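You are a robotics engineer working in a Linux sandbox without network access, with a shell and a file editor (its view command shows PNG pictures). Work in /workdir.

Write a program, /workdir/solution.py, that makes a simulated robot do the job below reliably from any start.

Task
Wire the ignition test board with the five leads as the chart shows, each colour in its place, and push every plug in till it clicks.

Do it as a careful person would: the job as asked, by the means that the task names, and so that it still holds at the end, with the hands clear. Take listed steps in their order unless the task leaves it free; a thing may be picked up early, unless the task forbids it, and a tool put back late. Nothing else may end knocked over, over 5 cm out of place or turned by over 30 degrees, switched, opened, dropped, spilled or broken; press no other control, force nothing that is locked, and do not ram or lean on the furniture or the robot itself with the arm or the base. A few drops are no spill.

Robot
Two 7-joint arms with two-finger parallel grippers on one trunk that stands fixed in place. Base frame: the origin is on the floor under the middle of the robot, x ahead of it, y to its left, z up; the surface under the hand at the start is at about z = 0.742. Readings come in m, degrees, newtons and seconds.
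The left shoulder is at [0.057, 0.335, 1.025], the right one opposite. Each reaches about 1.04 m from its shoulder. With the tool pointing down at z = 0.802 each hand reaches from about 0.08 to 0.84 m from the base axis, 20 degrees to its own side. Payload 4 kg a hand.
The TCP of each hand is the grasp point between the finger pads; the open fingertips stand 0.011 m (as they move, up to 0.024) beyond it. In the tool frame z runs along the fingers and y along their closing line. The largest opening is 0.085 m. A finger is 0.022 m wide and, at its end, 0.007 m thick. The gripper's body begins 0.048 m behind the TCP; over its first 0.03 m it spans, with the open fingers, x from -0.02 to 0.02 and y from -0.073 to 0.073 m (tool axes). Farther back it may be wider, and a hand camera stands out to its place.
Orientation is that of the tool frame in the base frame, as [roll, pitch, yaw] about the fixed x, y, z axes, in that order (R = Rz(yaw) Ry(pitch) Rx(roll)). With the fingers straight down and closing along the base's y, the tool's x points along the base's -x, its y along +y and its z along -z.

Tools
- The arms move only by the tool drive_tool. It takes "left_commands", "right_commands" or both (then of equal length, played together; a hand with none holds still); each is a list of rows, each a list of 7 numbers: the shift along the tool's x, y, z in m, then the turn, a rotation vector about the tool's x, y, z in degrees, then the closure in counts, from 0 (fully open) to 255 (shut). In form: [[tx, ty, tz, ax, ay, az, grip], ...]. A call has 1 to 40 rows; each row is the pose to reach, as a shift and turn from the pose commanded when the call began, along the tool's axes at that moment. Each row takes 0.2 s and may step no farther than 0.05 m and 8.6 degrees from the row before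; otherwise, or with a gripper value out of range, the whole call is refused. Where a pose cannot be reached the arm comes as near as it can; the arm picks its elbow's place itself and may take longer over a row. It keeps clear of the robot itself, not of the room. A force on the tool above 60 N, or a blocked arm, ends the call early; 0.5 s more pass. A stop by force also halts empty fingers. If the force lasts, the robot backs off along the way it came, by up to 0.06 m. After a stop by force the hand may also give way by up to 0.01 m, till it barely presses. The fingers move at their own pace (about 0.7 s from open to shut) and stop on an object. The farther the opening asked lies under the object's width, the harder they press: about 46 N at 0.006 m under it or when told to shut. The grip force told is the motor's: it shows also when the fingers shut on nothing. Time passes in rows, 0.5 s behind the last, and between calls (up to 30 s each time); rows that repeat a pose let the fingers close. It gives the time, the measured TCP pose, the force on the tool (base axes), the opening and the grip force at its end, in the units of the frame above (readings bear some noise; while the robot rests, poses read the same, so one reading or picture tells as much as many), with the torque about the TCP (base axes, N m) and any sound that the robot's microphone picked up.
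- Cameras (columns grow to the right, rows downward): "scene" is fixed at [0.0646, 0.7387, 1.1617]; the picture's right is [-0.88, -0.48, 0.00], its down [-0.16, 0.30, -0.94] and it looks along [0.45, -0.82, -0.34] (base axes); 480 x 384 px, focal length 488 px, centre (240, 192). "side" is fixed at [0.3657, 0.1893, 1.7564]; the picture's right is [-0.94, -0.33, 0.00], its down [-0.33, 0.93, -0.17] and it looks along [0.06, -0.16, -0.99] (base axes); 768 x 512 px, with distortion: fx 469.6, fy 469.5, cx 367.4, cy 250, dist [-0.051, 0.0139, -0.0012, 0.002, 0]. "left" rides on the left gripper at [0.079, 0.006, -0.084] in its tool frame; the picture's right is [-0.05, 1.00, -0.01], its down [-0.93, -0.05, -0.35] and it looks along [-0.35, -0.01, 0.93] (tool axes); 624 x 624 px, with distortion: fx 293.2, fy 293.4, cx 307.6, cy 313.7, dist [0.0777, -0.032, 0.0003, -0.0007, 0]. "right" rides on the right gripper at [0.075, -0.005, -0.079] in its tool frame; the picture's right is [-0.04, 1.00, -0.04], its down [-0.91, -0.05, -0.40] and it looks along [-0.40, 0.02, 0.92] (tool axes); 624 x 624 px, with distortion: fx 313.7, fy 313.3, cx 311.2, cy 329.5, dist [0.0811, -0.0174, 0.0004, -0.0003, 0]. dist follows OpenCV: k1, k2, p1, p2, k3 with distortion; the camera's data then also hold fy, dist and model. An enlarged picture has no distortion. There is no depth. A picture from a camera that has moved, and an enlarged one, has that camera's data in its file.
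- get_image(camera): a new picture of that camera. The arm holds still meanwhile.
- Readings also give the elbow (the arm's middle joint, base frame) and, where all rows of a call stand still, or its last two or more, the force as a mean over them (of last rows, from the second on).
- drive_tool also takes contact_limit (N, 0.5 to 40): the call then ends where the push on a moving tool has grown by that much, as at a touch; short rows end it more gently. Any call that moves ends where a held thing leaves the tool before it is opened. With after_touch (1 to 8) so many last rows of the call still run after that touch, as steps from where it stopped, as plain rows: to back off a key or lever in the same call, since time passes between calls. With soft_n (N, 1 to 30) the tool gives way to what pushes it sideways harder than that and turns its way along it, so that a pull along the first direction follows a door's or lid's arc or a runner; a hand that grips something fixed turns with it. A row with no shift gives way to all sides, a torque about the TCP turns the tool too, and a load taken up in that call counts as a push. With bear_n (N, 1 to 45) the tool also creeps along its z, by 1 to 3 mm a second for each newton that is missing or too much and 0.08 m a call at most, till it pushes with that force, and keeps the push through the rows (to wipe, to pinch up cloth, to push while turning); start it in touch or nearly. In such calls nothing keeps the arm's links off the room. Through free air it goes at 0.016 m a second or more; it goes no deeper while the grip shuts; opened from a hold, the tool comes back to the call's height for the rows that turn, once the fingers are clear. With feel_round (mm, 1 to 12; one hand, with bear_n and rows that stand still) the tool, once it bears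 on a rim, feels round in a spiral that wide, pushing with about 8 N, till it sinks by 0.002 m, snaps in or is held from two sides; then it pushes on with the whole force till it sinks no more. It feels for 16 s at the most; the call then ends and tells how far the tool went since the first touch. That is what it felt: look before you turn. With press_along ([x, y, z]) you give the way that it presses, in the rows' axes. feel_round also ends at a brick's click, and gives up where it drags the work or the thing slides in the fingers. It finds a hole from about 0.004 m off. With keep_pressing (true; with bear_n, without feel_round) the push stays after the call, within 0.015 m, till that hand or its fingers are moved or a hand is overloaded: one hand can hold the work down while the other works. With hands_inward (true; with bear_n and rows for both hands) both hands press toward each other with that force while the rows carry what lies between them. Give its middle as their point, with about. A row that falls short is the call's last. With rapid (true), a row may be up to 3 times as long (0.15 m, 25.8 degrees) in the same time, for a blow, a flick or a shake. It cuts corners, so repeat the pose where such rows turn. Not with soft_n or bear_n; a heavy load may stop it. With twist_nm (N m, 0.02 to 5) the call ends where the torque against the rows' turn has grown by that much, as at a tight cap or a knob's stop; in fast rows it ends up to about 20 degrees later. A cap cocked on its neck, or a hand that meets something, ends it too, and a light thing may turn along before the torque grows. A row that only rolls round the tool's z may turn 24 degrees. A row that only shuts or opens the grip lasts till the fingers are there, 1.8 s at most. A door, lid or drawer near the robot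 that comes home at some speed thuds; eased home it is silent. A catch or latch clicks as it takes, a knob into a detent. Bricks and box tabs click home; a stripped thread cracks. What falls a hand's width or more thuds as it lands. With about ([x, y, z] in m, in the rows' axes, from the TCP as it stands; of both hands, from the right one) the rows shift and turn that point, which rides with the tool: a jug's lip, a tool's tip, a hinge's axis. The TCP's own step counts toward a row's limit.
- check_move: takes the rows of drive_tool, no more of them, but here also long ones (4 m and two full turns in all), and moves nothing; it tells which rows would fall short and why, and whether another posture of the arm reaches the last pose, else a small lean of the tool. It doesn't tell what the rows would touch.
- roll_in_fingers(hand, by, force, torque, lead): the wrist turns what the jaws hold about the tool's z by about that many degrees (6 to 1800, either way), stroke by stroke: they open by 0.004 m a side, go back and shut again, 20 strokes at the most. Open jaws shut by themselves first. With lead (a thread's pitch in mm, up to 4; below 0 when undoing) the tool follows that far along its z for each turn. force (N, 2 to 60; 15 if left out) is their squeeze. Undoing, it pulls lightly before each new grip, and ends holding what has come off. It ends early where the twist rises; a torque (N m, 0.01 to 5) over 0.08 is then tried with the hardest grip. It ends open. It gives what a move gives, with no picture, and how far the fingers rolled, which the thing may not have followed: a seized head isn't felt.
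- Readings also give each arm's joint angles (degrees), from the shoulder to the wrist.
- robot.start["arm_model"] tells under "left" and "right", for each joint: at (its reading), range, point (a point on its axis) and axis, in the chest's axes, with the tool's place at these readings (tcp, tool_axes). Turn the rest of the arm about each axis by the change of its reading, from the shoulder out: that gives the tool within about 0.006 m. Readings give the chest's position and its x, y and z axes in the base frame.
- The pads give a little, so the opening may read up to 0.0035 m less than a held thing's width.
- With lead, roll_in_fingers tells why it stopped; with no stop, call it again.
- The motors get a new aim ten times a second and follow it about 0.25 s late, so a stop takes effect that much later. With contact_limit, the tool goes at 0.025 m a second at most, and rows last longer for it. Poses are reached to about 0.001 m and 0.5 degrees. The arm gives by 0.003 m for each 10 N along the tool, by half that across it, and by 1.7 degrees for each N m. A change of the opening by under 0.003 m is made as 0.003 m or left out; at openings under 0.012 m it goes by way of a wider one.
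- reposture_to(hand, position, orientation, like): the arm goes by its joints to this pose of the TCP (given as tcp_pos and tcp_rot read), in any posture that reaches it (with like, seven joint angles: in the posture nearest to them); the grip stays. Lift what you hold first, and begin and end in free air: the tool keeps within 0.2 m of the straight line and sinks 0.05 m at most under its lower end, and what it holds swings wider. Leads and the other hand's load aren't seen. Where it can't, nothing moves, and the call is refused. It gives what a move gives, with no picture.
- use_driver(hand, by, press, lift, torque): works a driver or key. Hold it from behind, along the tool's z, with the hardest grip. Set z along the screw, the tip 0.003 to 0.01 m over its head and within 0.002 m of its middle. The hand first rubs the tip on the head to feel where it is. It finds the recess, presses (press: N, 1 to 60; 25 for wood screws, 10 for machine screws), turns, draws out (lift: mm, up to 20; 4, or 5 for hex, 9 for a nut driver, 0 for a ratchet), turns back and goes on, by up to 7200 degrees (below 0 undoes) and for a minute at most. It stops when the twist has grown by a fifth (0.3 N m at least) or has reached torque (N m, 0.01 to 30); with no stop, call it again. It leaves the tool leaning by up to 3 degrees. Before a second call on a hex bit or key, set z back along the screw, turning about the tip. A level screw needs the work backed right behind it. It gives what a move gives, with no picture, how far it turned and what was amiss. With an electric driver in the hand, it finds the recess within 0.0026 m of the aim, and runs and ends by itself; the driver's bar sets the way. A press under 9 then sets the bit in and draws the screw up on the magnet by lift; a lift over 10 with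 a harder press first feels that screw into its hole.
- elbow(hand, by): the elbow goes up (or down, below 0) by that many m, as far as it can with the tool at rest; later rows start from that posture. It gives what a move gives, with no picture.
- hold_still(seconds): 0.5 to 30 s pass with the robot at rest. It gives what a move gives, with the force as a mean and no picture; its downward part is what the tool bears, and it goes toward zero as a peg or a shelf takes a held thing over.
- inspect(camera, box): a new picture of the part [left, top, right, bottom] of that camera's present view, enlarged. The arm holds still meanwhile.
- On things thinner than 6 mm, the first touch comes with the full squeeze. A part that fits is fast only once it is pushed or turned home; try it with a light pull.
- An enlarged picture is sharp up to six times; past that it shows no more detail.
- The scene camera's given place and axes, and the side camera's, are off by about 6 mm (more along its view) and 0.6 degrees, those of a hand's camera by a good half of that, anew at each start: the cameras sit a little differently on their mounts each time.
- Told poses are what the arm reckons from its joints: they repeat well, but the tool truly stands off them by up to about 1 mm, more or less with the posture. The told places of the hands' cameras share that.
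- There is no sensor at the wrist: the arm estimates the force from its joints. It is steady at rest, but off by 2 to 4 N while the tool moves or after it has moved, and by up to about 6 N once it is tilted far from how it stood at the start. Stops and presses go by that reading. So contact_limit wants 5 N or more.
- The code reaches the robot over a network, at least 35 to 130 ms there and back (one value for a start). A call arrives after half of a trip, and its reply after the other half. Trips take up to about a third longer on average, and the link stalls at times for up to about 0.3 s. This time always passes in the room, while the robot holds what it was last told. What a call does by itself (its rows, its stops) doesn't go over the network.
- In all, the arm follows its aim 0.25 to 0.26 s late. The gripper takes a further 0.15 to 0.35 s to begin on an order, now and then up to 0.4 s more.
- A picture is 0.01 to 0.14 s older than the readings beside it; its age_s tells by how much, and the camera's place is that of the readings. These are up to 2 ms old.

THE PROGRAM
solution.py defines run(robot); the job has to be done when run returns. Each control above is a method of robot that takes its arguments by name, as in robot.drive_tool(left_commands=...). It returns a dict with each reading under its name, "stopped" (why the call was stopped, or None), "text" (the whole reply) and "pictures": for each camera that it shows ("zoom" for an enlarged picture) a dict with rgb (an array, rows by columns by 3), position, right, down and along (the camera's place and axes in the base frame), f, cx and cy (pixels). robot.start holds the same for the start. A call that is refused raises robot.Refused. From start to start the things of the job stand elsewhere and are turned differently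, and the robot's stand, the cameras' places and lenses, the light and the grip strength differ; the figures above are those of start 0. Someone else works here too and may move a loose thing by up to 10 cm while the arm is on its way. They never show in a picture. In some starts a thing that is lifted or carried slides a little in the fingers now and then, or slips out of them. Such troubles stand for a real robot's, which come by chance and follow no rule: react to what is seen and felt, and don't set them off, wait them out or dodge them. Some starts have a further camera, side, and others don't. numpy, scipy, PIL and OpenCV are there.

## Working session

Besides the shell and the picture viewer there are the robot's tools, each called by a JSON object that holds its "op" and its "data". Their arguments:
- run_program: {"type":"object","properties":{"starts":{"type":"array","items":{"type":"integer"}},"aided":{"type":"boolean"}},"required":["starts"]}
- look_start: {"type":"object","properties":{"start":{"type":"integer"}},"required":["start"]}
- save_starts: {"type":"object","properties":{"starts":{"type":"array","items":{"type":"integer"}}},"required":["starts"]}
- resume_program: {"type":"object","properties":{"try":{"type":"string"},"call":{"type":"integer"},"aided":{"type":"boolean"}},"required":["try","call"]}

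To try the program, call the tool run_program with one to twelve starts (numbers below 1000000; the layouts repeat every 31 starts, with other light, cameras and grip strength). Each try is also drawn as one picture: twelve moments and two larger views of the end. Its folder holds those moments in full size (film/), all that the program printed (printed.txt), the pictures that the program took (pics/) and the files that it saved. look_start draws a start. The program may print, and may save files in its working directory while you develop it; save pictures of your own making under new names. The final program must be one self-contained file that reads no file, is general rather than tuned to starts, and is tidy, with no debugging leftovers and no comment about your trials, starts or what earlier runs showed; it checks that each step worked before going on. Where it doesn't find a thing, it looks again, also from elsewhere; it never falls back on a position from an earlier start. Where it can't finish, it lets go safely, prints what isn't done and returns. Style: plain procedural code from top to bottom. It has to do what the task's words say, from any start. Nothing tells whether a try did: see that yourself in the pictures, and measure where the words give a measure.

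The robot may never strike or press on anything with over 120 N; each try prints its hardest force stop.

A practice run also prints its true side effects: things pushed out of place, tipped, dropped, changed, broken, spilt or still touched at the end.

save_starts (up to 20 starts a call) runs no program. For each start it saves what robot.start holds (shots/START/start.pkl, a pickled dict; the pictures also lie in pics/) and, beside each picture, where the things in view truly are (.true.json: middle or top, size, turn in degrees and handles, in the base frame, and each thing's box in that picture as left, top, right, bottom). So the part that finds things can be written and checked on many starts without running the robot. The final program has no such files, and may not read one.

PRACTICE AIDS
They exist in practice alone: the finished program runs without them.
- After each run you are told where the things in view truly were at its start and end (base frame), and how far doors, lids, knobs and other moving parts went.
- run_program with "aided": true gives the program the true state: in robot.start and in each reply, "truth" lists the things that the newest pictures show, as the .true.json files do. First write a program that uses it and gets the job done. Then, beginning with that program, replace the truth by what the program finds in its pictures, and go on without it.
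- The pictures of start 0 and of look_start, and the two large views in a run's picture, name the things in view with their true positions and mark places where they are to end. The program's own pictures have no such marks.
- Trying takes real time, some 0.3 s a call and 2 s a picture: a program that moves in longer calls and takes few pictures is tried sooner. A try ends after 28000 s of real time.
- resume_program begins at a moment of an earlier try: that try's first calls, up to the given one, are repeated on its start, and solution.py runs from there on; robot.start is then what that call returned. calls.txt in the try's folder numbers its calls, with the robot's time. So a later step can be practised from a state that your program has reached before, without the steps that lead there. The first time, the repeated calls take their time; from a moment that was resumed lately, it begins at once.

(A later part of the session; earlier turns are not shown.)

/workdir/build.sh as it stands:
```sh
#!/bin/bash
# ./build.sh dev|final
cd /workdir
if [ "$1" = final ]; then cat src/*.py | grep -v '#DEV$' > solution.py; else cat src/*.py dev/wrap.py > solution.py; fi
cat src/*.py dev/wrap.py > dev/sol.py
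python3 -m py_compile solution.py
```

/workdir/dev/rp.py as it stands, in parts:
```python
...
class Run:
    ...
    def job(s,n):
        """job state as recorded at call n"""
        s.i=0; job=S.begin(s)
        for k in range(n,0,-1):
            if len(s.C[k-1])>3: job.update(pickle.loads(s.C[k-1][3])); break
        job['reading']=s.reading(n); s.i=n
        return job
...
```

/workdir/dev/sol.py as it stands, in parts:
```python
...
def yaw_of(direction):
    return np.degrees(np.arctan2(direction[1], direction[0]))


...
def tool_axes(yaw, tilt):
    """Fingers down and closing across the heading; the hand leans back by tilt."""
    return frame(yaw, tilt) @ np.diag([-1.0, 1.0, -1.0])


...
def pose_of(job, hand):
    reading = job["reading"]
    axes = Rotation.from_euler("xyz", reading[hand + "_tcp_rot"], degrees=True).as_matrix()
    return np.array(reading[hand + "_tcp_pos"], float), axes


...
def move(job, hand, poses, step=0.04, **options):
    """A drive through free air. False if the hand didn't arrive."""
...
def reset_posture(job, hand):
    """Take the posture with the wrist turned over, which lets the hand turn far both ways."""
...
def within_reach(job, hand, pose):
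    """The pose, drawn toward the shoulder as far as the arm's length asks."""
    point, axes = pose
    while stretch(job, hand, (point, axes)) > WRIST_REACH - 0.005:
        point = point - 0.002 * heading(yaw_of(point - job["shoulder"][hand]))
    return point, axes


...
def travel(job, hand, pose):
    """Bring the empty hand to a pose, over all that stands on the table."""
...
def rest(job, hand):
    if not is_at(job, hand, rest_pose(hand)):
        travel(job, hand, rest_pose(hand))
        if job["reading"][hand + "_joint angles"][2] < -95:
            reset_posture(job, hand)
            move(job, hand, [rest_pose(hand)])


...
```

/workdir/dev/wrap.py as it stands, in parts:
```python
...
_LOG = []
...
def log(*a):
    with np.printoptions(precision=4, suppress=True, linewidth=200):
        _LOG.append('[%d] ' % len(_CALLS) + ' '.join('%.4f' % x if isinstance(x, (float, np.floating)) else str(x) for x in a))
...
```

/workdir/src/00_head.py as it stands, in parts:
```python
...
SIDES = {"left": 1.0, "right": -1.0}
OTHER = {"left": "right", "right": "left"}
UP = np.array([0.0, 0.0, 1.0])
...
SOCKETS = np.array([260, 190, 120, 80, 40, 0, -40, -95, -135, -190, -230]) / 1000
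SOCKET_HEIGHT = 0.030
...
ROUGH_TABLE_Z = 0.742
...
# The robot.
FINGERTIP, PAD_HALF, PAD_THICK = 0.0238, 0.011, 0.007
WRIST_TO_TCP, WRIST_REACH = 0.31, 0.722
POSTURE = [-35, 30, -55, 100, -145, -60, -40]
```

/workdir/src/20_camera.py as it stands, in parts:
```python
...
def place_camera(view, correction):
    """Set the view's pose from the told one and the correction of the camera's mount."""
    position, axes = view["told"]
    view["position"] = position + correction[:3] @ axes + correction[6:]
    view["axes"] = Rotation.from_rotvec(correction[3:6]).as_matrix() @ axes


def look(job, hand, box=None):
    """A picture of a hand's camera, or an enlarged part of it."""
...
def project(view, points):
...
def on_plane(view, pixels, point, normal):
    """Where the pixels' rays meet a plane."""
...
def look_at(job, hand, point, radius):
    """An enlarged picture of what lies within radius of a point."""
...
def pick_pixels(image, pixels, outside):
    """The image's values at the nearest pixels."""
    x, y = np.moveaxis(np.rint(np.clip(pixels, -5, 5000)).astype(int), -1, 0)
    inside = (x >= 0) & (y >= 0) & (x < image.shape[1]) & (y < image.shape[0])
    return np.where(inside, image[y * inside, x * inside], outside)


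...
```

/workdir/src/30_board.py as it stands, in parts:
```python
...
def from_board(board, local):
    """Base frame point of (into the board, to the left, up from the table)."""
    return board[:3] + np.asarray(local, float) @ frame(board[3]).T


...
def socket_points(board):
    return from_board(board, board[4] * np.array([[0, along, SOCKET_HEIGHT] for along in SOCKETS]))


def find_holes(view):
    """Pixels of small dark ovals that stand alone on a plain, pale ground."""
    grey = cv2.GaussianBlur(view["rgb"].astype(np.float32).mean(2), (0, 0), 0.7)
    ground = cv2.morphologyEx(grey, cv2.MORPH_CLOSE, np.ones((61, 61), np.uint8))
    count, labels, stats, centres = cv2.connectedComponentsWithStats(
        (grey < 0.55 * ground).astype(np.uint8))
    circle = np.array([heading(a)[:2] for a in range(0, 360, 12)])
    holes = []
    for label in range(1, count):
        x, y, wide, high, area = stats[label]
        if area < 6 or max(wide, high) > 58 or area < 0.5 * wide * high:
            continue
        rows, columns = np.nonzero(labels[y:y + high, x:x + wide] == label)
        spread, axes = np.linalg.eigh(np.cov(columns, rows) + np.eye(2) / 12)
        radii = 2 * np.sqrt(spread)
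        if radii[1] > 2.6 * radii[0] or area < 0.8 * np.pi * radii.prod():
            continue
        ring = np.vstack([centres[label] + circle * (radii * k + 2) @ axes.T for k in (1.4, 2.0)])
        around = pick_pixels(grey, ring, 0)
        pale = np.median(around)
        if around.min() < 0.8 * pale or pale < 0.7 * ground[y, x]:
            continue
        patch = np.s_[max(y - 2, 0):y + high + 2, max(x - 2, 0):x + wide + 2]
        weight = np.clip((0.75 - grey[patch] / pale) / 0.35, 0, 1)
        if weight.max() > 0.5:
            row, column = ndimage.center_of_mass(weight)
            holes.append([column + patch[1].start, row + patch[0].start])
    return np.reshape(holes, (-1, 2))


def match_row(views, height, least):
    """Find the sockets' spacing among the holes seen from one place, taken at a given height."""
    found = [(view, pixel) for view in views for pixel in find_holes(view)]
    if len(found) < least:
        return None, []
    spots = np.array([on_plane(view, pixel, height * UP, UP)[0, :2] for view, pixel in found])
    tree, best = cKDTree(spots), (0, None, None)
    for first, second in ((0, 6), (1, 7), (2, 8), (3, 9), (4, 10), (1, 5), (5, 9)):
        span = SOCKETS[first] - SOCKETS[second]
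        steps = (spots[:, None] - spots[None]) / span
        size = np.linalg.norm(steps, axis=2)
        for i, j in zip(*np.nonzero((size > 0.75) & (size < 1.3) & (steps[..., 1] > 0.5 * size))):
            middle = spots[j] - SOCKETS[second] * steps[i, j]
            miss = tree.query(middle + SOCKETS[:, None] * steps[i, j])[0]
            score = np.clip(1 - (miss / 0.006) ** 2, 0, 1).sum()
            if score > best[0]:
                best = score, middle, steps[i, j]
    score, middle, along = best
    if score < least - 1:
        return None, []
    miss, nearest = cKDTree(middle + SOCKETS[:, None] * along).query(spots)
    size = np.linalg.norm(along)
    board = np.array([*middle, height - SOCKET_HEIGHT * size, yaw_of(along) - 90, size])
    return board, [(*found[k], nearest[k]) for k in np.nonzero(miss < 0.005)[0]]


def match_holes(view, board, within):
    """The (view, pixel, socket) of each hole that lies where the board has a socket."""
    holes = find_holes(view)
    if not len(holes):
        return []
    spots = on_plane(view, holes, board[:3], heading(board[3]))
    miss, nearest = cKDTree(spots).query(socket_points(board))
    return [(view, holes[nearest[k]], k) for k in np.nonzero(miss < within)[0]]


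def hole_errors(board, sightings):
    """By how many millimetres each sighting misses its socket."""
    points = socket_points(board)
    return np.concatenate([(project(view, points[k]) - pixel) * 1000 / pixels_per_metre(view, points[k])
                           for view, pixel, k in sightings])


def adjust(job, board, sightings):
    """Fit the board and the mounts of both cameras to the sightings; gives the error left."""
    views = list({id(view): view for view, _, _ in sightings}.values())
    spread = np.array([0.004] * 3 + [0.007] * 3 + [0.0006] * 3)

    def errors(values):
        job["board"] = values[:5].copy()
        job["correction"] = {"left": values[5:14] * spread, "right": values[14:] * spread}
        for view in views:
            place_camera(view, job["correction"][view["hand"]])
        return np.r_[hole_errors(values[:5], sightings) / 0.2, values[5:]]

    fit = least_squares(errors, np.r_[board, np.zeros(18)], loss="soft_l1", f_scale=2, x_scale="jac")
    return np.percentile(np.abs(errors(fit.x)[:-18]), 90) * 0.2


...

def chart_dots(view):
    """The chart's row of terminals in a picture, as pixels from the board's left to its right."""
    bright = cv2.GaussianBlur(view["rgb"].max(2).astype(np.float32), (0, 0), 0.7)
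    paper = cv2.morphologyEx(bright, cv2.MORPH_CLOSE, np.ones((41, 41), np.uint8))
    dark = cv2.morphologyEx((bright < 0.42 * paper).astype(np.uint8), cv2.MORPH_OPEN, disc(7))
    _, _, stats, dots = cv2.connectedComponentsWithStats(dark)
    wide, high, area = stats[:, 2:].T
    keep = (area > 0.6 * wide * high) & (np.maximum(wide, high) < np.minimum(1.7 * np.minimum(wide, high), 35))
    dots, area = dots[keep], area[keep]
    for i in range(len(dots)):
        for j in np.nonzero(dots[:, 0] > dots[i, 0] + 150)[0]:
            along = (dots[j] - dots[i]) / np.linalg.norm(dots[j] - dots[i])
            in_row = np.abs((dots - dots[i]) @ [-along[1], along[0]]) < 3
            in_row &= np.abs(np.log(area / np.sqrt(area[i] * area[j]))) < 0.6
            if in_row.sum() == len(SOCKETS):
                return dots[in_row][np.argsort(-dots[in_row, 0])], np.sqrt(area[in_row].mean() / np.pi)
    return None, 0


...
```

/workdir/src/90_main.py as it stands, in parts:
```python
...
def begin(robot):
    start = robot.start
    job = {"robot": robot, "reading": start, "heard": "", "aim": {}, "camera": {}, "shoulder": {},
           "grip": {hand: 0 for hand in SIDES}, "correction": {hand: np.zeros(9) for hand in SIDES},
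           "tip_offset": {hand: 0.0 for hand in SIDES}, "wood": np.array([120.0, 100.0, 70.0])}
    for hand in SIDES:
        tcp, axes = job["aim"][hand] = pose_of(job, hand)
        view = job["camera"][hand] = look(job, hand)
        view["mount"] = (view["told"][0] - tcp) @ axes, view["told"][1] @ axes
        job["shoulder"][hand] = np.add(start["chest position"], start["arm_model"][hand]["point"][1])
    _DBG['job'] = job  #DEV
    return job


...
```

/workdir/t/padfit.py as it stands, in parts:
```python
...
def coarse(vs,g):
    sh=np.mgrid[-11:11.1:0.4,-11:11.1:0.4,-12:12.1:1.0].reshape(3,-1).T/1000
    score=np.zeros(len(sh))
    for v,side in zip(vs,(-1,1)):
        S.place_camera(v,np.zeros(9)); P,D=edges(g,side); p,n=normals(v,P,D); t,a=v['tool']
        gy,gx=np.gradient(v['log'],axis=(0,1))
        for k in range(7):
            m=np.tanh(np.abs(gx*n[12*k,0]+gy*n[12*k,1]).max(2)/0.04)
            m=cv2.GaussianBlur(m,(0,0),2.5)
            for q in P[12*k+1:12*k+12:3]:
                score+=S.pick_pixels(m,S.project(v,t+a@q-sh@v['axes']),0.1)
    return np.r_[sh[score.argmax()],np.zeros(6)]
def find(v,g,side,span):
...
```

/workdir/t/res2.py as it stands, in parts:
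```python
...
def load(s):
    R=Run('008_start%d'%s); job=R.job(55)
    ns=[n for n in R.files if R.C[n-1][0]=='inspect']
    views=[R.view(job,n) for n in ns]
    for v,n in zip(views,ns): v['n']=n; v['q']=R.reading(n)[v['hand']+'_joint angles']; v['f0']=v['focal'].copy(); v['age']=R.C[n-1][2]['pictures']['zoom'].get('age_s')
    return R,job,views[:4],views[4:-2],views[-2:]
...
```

View /workdir/v/a.png

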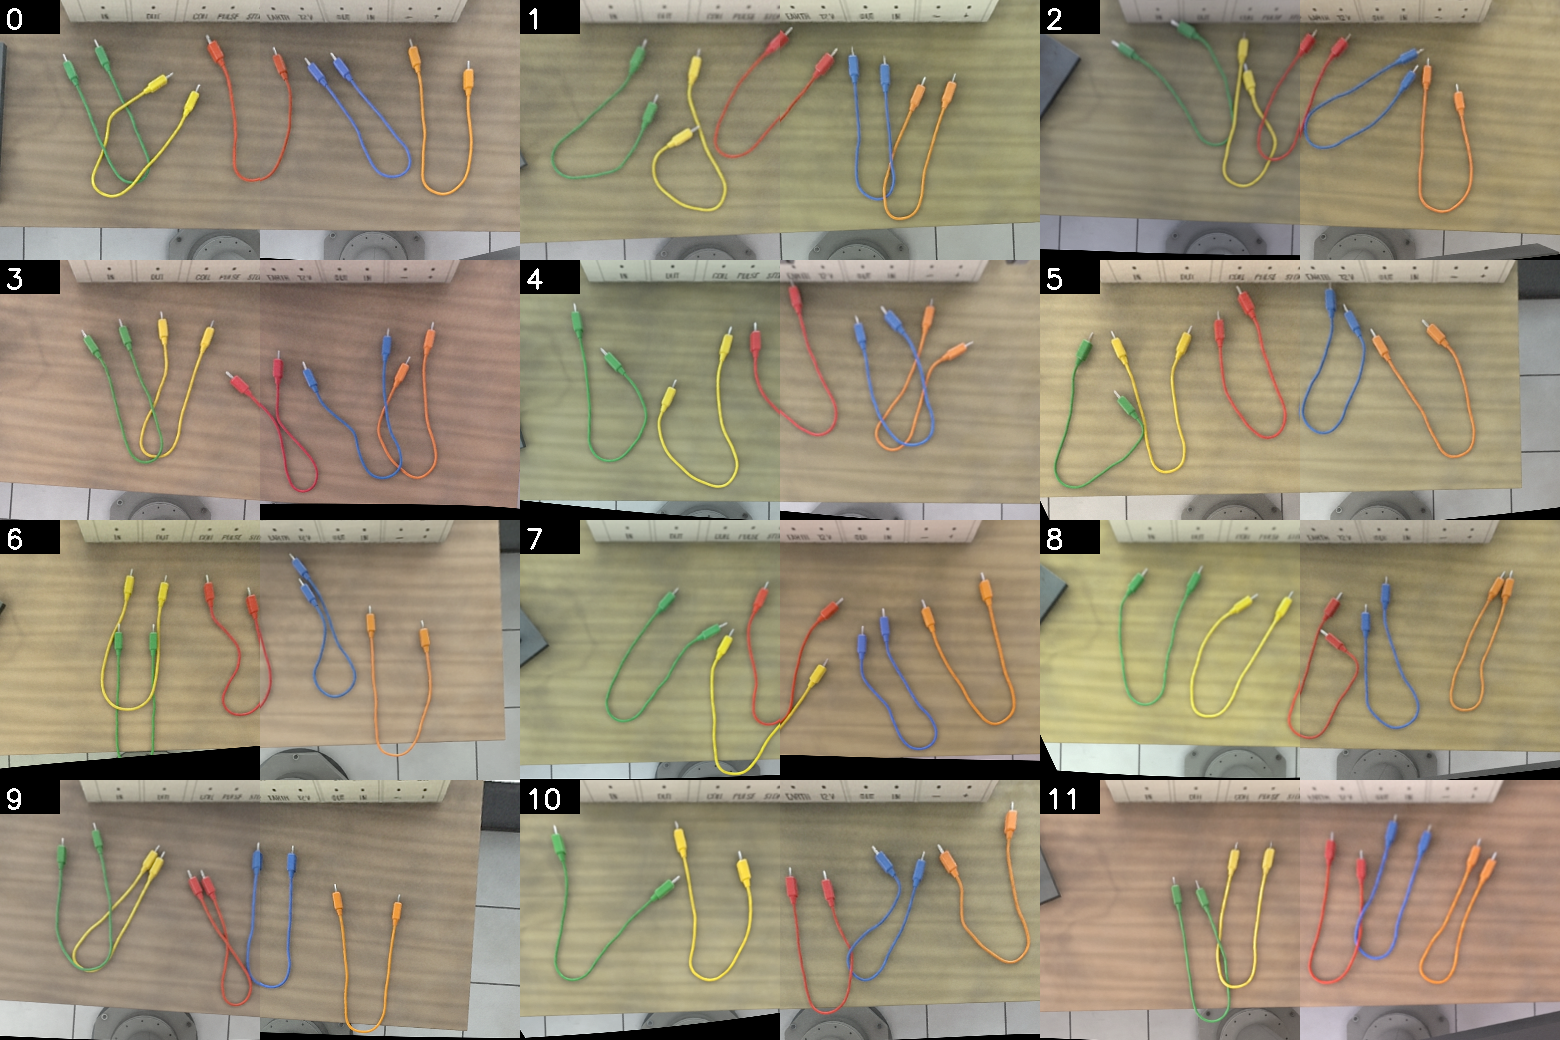

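```bash
cd /workdir && cp -r src dev/src_old && python3 - <<'E'
import re
def sub(f,a,b,n=1):
    s=open(f).read(); assert a in s,(f,a); open(f,'w').write(s.replace(a,b,n))
def cut(f,a,b,new):
    s=open(f).read(); i=s.index(a); j=s.index(b,i) if b else len(s); open(f,'w').write(s[:i]+new+s[j:])
open('dev/ed.py','w').write('''def sub(f,a,b,n=1):
    f='/workdir/src/'+f; s=open(f).read(); assert a in s,(f,a); open(f,'w').write(s.replace(a,b,n))
def cut(f,a,b,new):
    f='/workdir/src/'+f; s=open(f).read(); i=s.index(a); j=s.index(b,i) if b else len(s); open(f,'w').write(s[:i]+new+s[j:])
''')
f='src/20_camera.py'
sub(f,' + correction[6:]','')
open(f,'a').write('''

def sample(image, pixels):
    return cv2.remap(image, pixels.astype(np.float32), None, cv2.INTER_CUBIC, borderMode=cv2.BORDER_REPLICATE)


def pad_edges(view, side):
    """Points along the edges of an open finger's pad, and the way across each in the picture."""
    tcp, axes = view["tool"]
    points = tcp + np.linspace(PAD_EDGES[:, 0], PAD_EDGES[:, 1], 12, axis=1) * [1, side, 1] @ axes.T
    along = np.gradient(project(view, points), axis=1)
    return points, along[..., ::-1] * [1, -1] / np.linalg.norm(along, axis=-1, keepdims=True)


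def calibrate(job, hand):
    """Find how the camera truly sits on the hand, by the pads of the open fingers."""
    tcp, axes = pose_of(job, hand)
    job["correction"][hand] = np.zeros(6)
    views = {side: look_at(job, hand, tcp + axes @ [0.004, side * 0.046, -0.008], 0.032) for side in (-1, 1)}
    shifts = np.mgrid[-11:11.1:0.4, -11:11.1:0.4, -15:15.1:1.0].reshape(3, -1).T / 1000
    scores = np.zeros(len(shifts))
    for side, view in views.items():
        view["smooth"] = cv2.GaussianBlur(view["rgb"].astype(np.float32), (0, 0), 1.0) + 8
        down, right = np.gradient(np.log(view["smooth"]), axis=(0, 1))
        for points, across in zip(*pad_edges(view, side)):
            edge = np.tanh(np.abs(right * across[0, 0] + down * across[0, 1]).max(2) / 0.04)
            edge = cv2.GaussianBlur(edge, (0, 0), 2.5)
            for point in points[1::3]:
                scores += pick_pixels(edge, project(view, point - shifts @ view["axes"]), 0.1)
    spread = np.repeat([0.004, 0.007], 3)
    correction = np.r_[shifts[scores.argmax()], 0, 0, 0]
    for span in (7, 6, 4, 3):
        found = []
        steps = np.arange(-span - 1, span + 1.01, 0.1)
        for side, view in views.items():
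            place_camera(view, correction)
            points, across = (part.reshape(-1, part.shape[-1]) for part in pad_edges(view, side))
            pixels = project(view, points)
            profile = sample(view["smooth"], pixels[:, None] + steps[:, None] * across[:, None])
            change = np.linalg.norm(profile[:, 20:] - profile[:, :-20], axis=-1) / profile.mean((1, 2))[:, None]
            offset = steps[10:-10][change.argmax(1)]
            good = (change.max(1) > 0.06) & (np.abs(offset) < span - 0.05)
            found.append((view, points[good], (pixels + offset[:, None] * across)[good], across[good]))

        def errors(values):
            misses = []
            for view, points, pixels, across in found:
                place_camera(view, values * spread)
                misses.append(((project(view, points) - pixels) * across).sum(1) * 5 / span)
            return np.concatenate([values, *misses])

        fit = least_squares(errors, correction / spread, loss="cauchy")
        correction = fit.x * spread
    job["correction"][hand] = correction
    log('calibrated', hand, correction * 1000, (np.abs(fit.fun[6:]) < 1).sum())  #DEV
    return (np.abs(fit.fun[6:]) < 1).sum() > 110
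''')
sub('src/00_head.py','POSTURE =','''PAD_EDGES = np.array([[[11, 44.22, -25], [11, 44.22, 3]], [[11, 49.26, -25], [11, 49.26, 3]],
                      [[11, 42.65, -25], [11, 42.65, 3]], [[-11, 42.65, -25], [-11, 42.65, 3]],
                      [[11, 45, -26.6], [11, 48.5, -26.6]], [[10, 42.65, -26.6], [-10, 42.65, -26.6]],
                      [[3, 42.65, 10.86], [-3, 42.65, 10.86]]]) / 1000
POSTURE =''')
sub('src/00_head.py','FINGERTIP, PAD_HALF, PAD_THICK = 0.0238','FINGERTIP, PAD_HALF, PAD_THICK = 0.024')
sub('src/90_main.py','np.zeros(9)','np.zeros(6)')
f='src/30_board.py'
sub(f,'for k in (1.4, 2.0)','for k in (1.4, 1.8)')
cut(f,'def match_row','def match_holes','''def match_row(views, height, sockets, sizes):
    """Find the spacing of these sockets among the holes seen from one place, taken at a given height."""
    found = [(view, pixel) for view in views for pixel in find_holes(view)]
    least = max(0.6 * len(sockets), min(len(sockets), 4) - 0.6)
    if len(found) < least:
        return None
    spots = np.array([on_plane(view, pixel, height * UP, UP)[0, :2] for view, pixel in found])
    tree, best = cKDTree(spots), (least, None)
    for first, second in zip(sockets, sockets[len(sockets) // 2:]):
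        steps = (spots[:, None] - spots[None]) / (SOCKETS[first] - SOCKETS[second])
        size = np.linalg.norm(steps, axis=2)
        for i, j in zip(*np.nonzero((size > sizes[0]) & (size < sizes[1]) & (steps[..., 1] > 0.5 * size))):
            middle = spots[j] - SOCKETS[second] * steps[i, j]
            miss = tree.query(middle + SOCKETS[sockets, None] * steps[i, j])[0]
            score = np.clip(1 - (miss / 0.006) ** 2, 0, 1).sum()
            if score > best[0]:
                best = score, np.r_[middle, height - SOCKET_HEIGHT * size[i, j], yaw_of(steps[i, j]) - 90, size[i, j]]
    return best[1]


''')
sub(f,'''    holes = find_holes(view)
    if not len(holes):
        return []
    spots = on_plane(view, holes, board''','''    holes = find_holes(view)
    if not len(holes):
        return []
    spots = on_plane(view, holes, board''')
cut(f,'def adjust','def chart_dots','''def fit_board(board, sightings, spread):
    """The board that fits the sightings; spread is how far each of its numbers may be off."""
    fit = least_squares(lambda change: np.r_[hole_errors(board + change * spread, sightings) / 0.15, change],
                        np.zeros(5), loss="soft_l1", f_scale=3)
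    return board + fit.x * spread


def survey(job):
    """Look for the row of free sockets, from further places if need be."""
    free = [socket for socket in range(len(SOCKETS)) if socket not in job["seated"]]
    height, sizes = ROUGH_TABLE_Z + SOCKET_HEIGHT, (0.75, 1.3)
    if "board" in job:
        height, sizes = socket_points(job["board"])[0, 2], job["board"][4] * np.array([0.98, 1.02])
    for x, y, z, yaw in ((0.38, 0.06, 0.22, 0), (0.46, -0.08, 0.24, 0), (0.46, 0.25, 0.24, 0),
                         (0.40, 0.10, 0.28, -20)):
        for hand, side in SIDES.items():
            rest(job, OTHER[hand])
            job["grip"][hand] = 0
            if travel(job, hand, (np.array([x, y * side, ROUGH_TABLE_Z + z]), tool_axes(yaw * side, 28))):
                views = [look(job, hand, [left, 190, left + 240, 430]) for left in (0, 192, 384)]
                board = match_row(views, height, free, sizes)
                if board is not None:
                    return board, views
    return None, []


def find_board(job):
    """Find the board, and measure it by seeing its sockets from many sides."""
    board, views = survey(job)
    if board is None:
        return False
    spread = np.array([0.03, 0.03, 0.01, 3, 0.05])
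    if "board" in job:
        board[[2, 4]], spread[[2, 4]] = job["board"][[2, 4]], 0
    sightings = [seen for view in views for seen in match_holes(view, board, 0.008)]
    for hand in sorted(SIDES, key=lambda hand: hand != views[0]["hand"]):
        rest(job, OTHER[hand])
        job["grip"][hand] = 0
        arrived = False
        for tilt, back, left, height in ((15, 0.12, 0.06, 0.16), (-5, 0.04, 0.12, 0.16), (15, 0.09, 0.19, 0.09)):
            left = 0.015 + left * SIDES[hand]
            pose = within_reach(job, hand, (from_board(board, [-back, left, height]), tool_axes(board[3], tilt)))
            arrived = move(job, hand, [pose]) if arrived else travel(job, hand, pose)
            views.append(look_at(job, hand, from_board(board, [0, left, SOCKET_HEIGHT]), 0.11))
            sightings += match_holes(views[-1], board, 0.014)
            board = fit_board(board, sightings, spread) if sightings else board
    sightings = [seen for view in views for seen in match_holes(view, board, 0.004)]
    if len({id(view) for view, _, _ in sightings}) < 4:
        return False
    job["board"] = fit_board(board, sightings, spread)
    job["table"] = job["board"][2]
    log('board', job['board'], 'err', hole_errors(job['board'], sightings).std(), len(sightings))  #DEV
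    return hole_errors(job["board"], sightings).std() < 1.2


''')
E
cat > t/x.py <<'E'
import sys; sys.path.insert(0,'dev')
from rp import *
g,cs=pickle.load(open('t/pad.pkl','rb')); cs={(s,h):c for s,h,c in cs}
for s in range(12):
    R=Run('008_start%d'%s); job=S.begin(R)
    for h in S.SIDES: S.reset_posture(job,h)
    for h in S.SIDES: print(s,S.calibrate(job,h),S._LOG[-1].split()[-1],np.round((job['correction'][h]-cs[s,h][:6])*1000,1),end=' ')
    print()
E
./build.sh dev; python3 t/x.py
```

```text
0 True 147 [ 0.   0.   0.   0.1  0.2 -0.1] 0 True 154 [-0.   0.   0.  -0.2 -0.2  0.1] 
1 True 154 [-0.   0.   0.  -0.1 -0.1  0. ] 1 True 160 [-0.   0.   0.  -0.2 -0.1 -0. ] 
2 True 157 [-0.1  0.   0.  -0.3 -0.4  0.2] 2 True 153 [-0.   0.1  0.  -0.6 -0.2  0.1] 
3 True 164 [-0.   0.1  0.  -0.7 -0.  -0. ] 3 True 166 [ 0.   0.   0.  -0.4  0.1 -0. ] 
4 True 158 [-0.   0.   0.  -0.1 -0.   0. ] 4 True 156 [ 0.   0.   0.  -0.1  0.  -0. ] 
5 True 165 [ 0.   0.   0.  -0.2  0.1 -0. ] 5 True 153 [ 0.   0.   0.  -0.4  0.1 -0. ] 
6 True 161 [ 0.   0.1  0.  -0.6  0.1 -0.1] 6 True 161 [ 0.   0.   0.  -0.2  0.1 -0.1] 
7 True 167 [ 0.   0.   0.  -0.2  0.2 -0.1] 7 True 157 [-0.   0.   0.  -0.4 -0.4  0.1] 
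8 True 161 [-0.1  0.   0.  -0.4 -0.5  0.3] 8 True 149 [-0.   0.   0.  -0.3 -0.2  0.1] 
9 True 158 [-0.   0.   0.  -0.4  0.  -0.1] 9 True 164 [-0.   0.1  0.  -0.6 -0.2  0.1] 
10 True 164 [ 0.   0.1  0.  -0.6  0.2 -0.2] 10 True 162 [ 0.   0.1  0.  -0.7  0.2 -0.1] 
11 True 161 [ 0.   0.   0.  -0.4  0.1 -0. ] 11 True 155 [ 0.   0.1  0.  -0.6 -0.  -0. ] 
```

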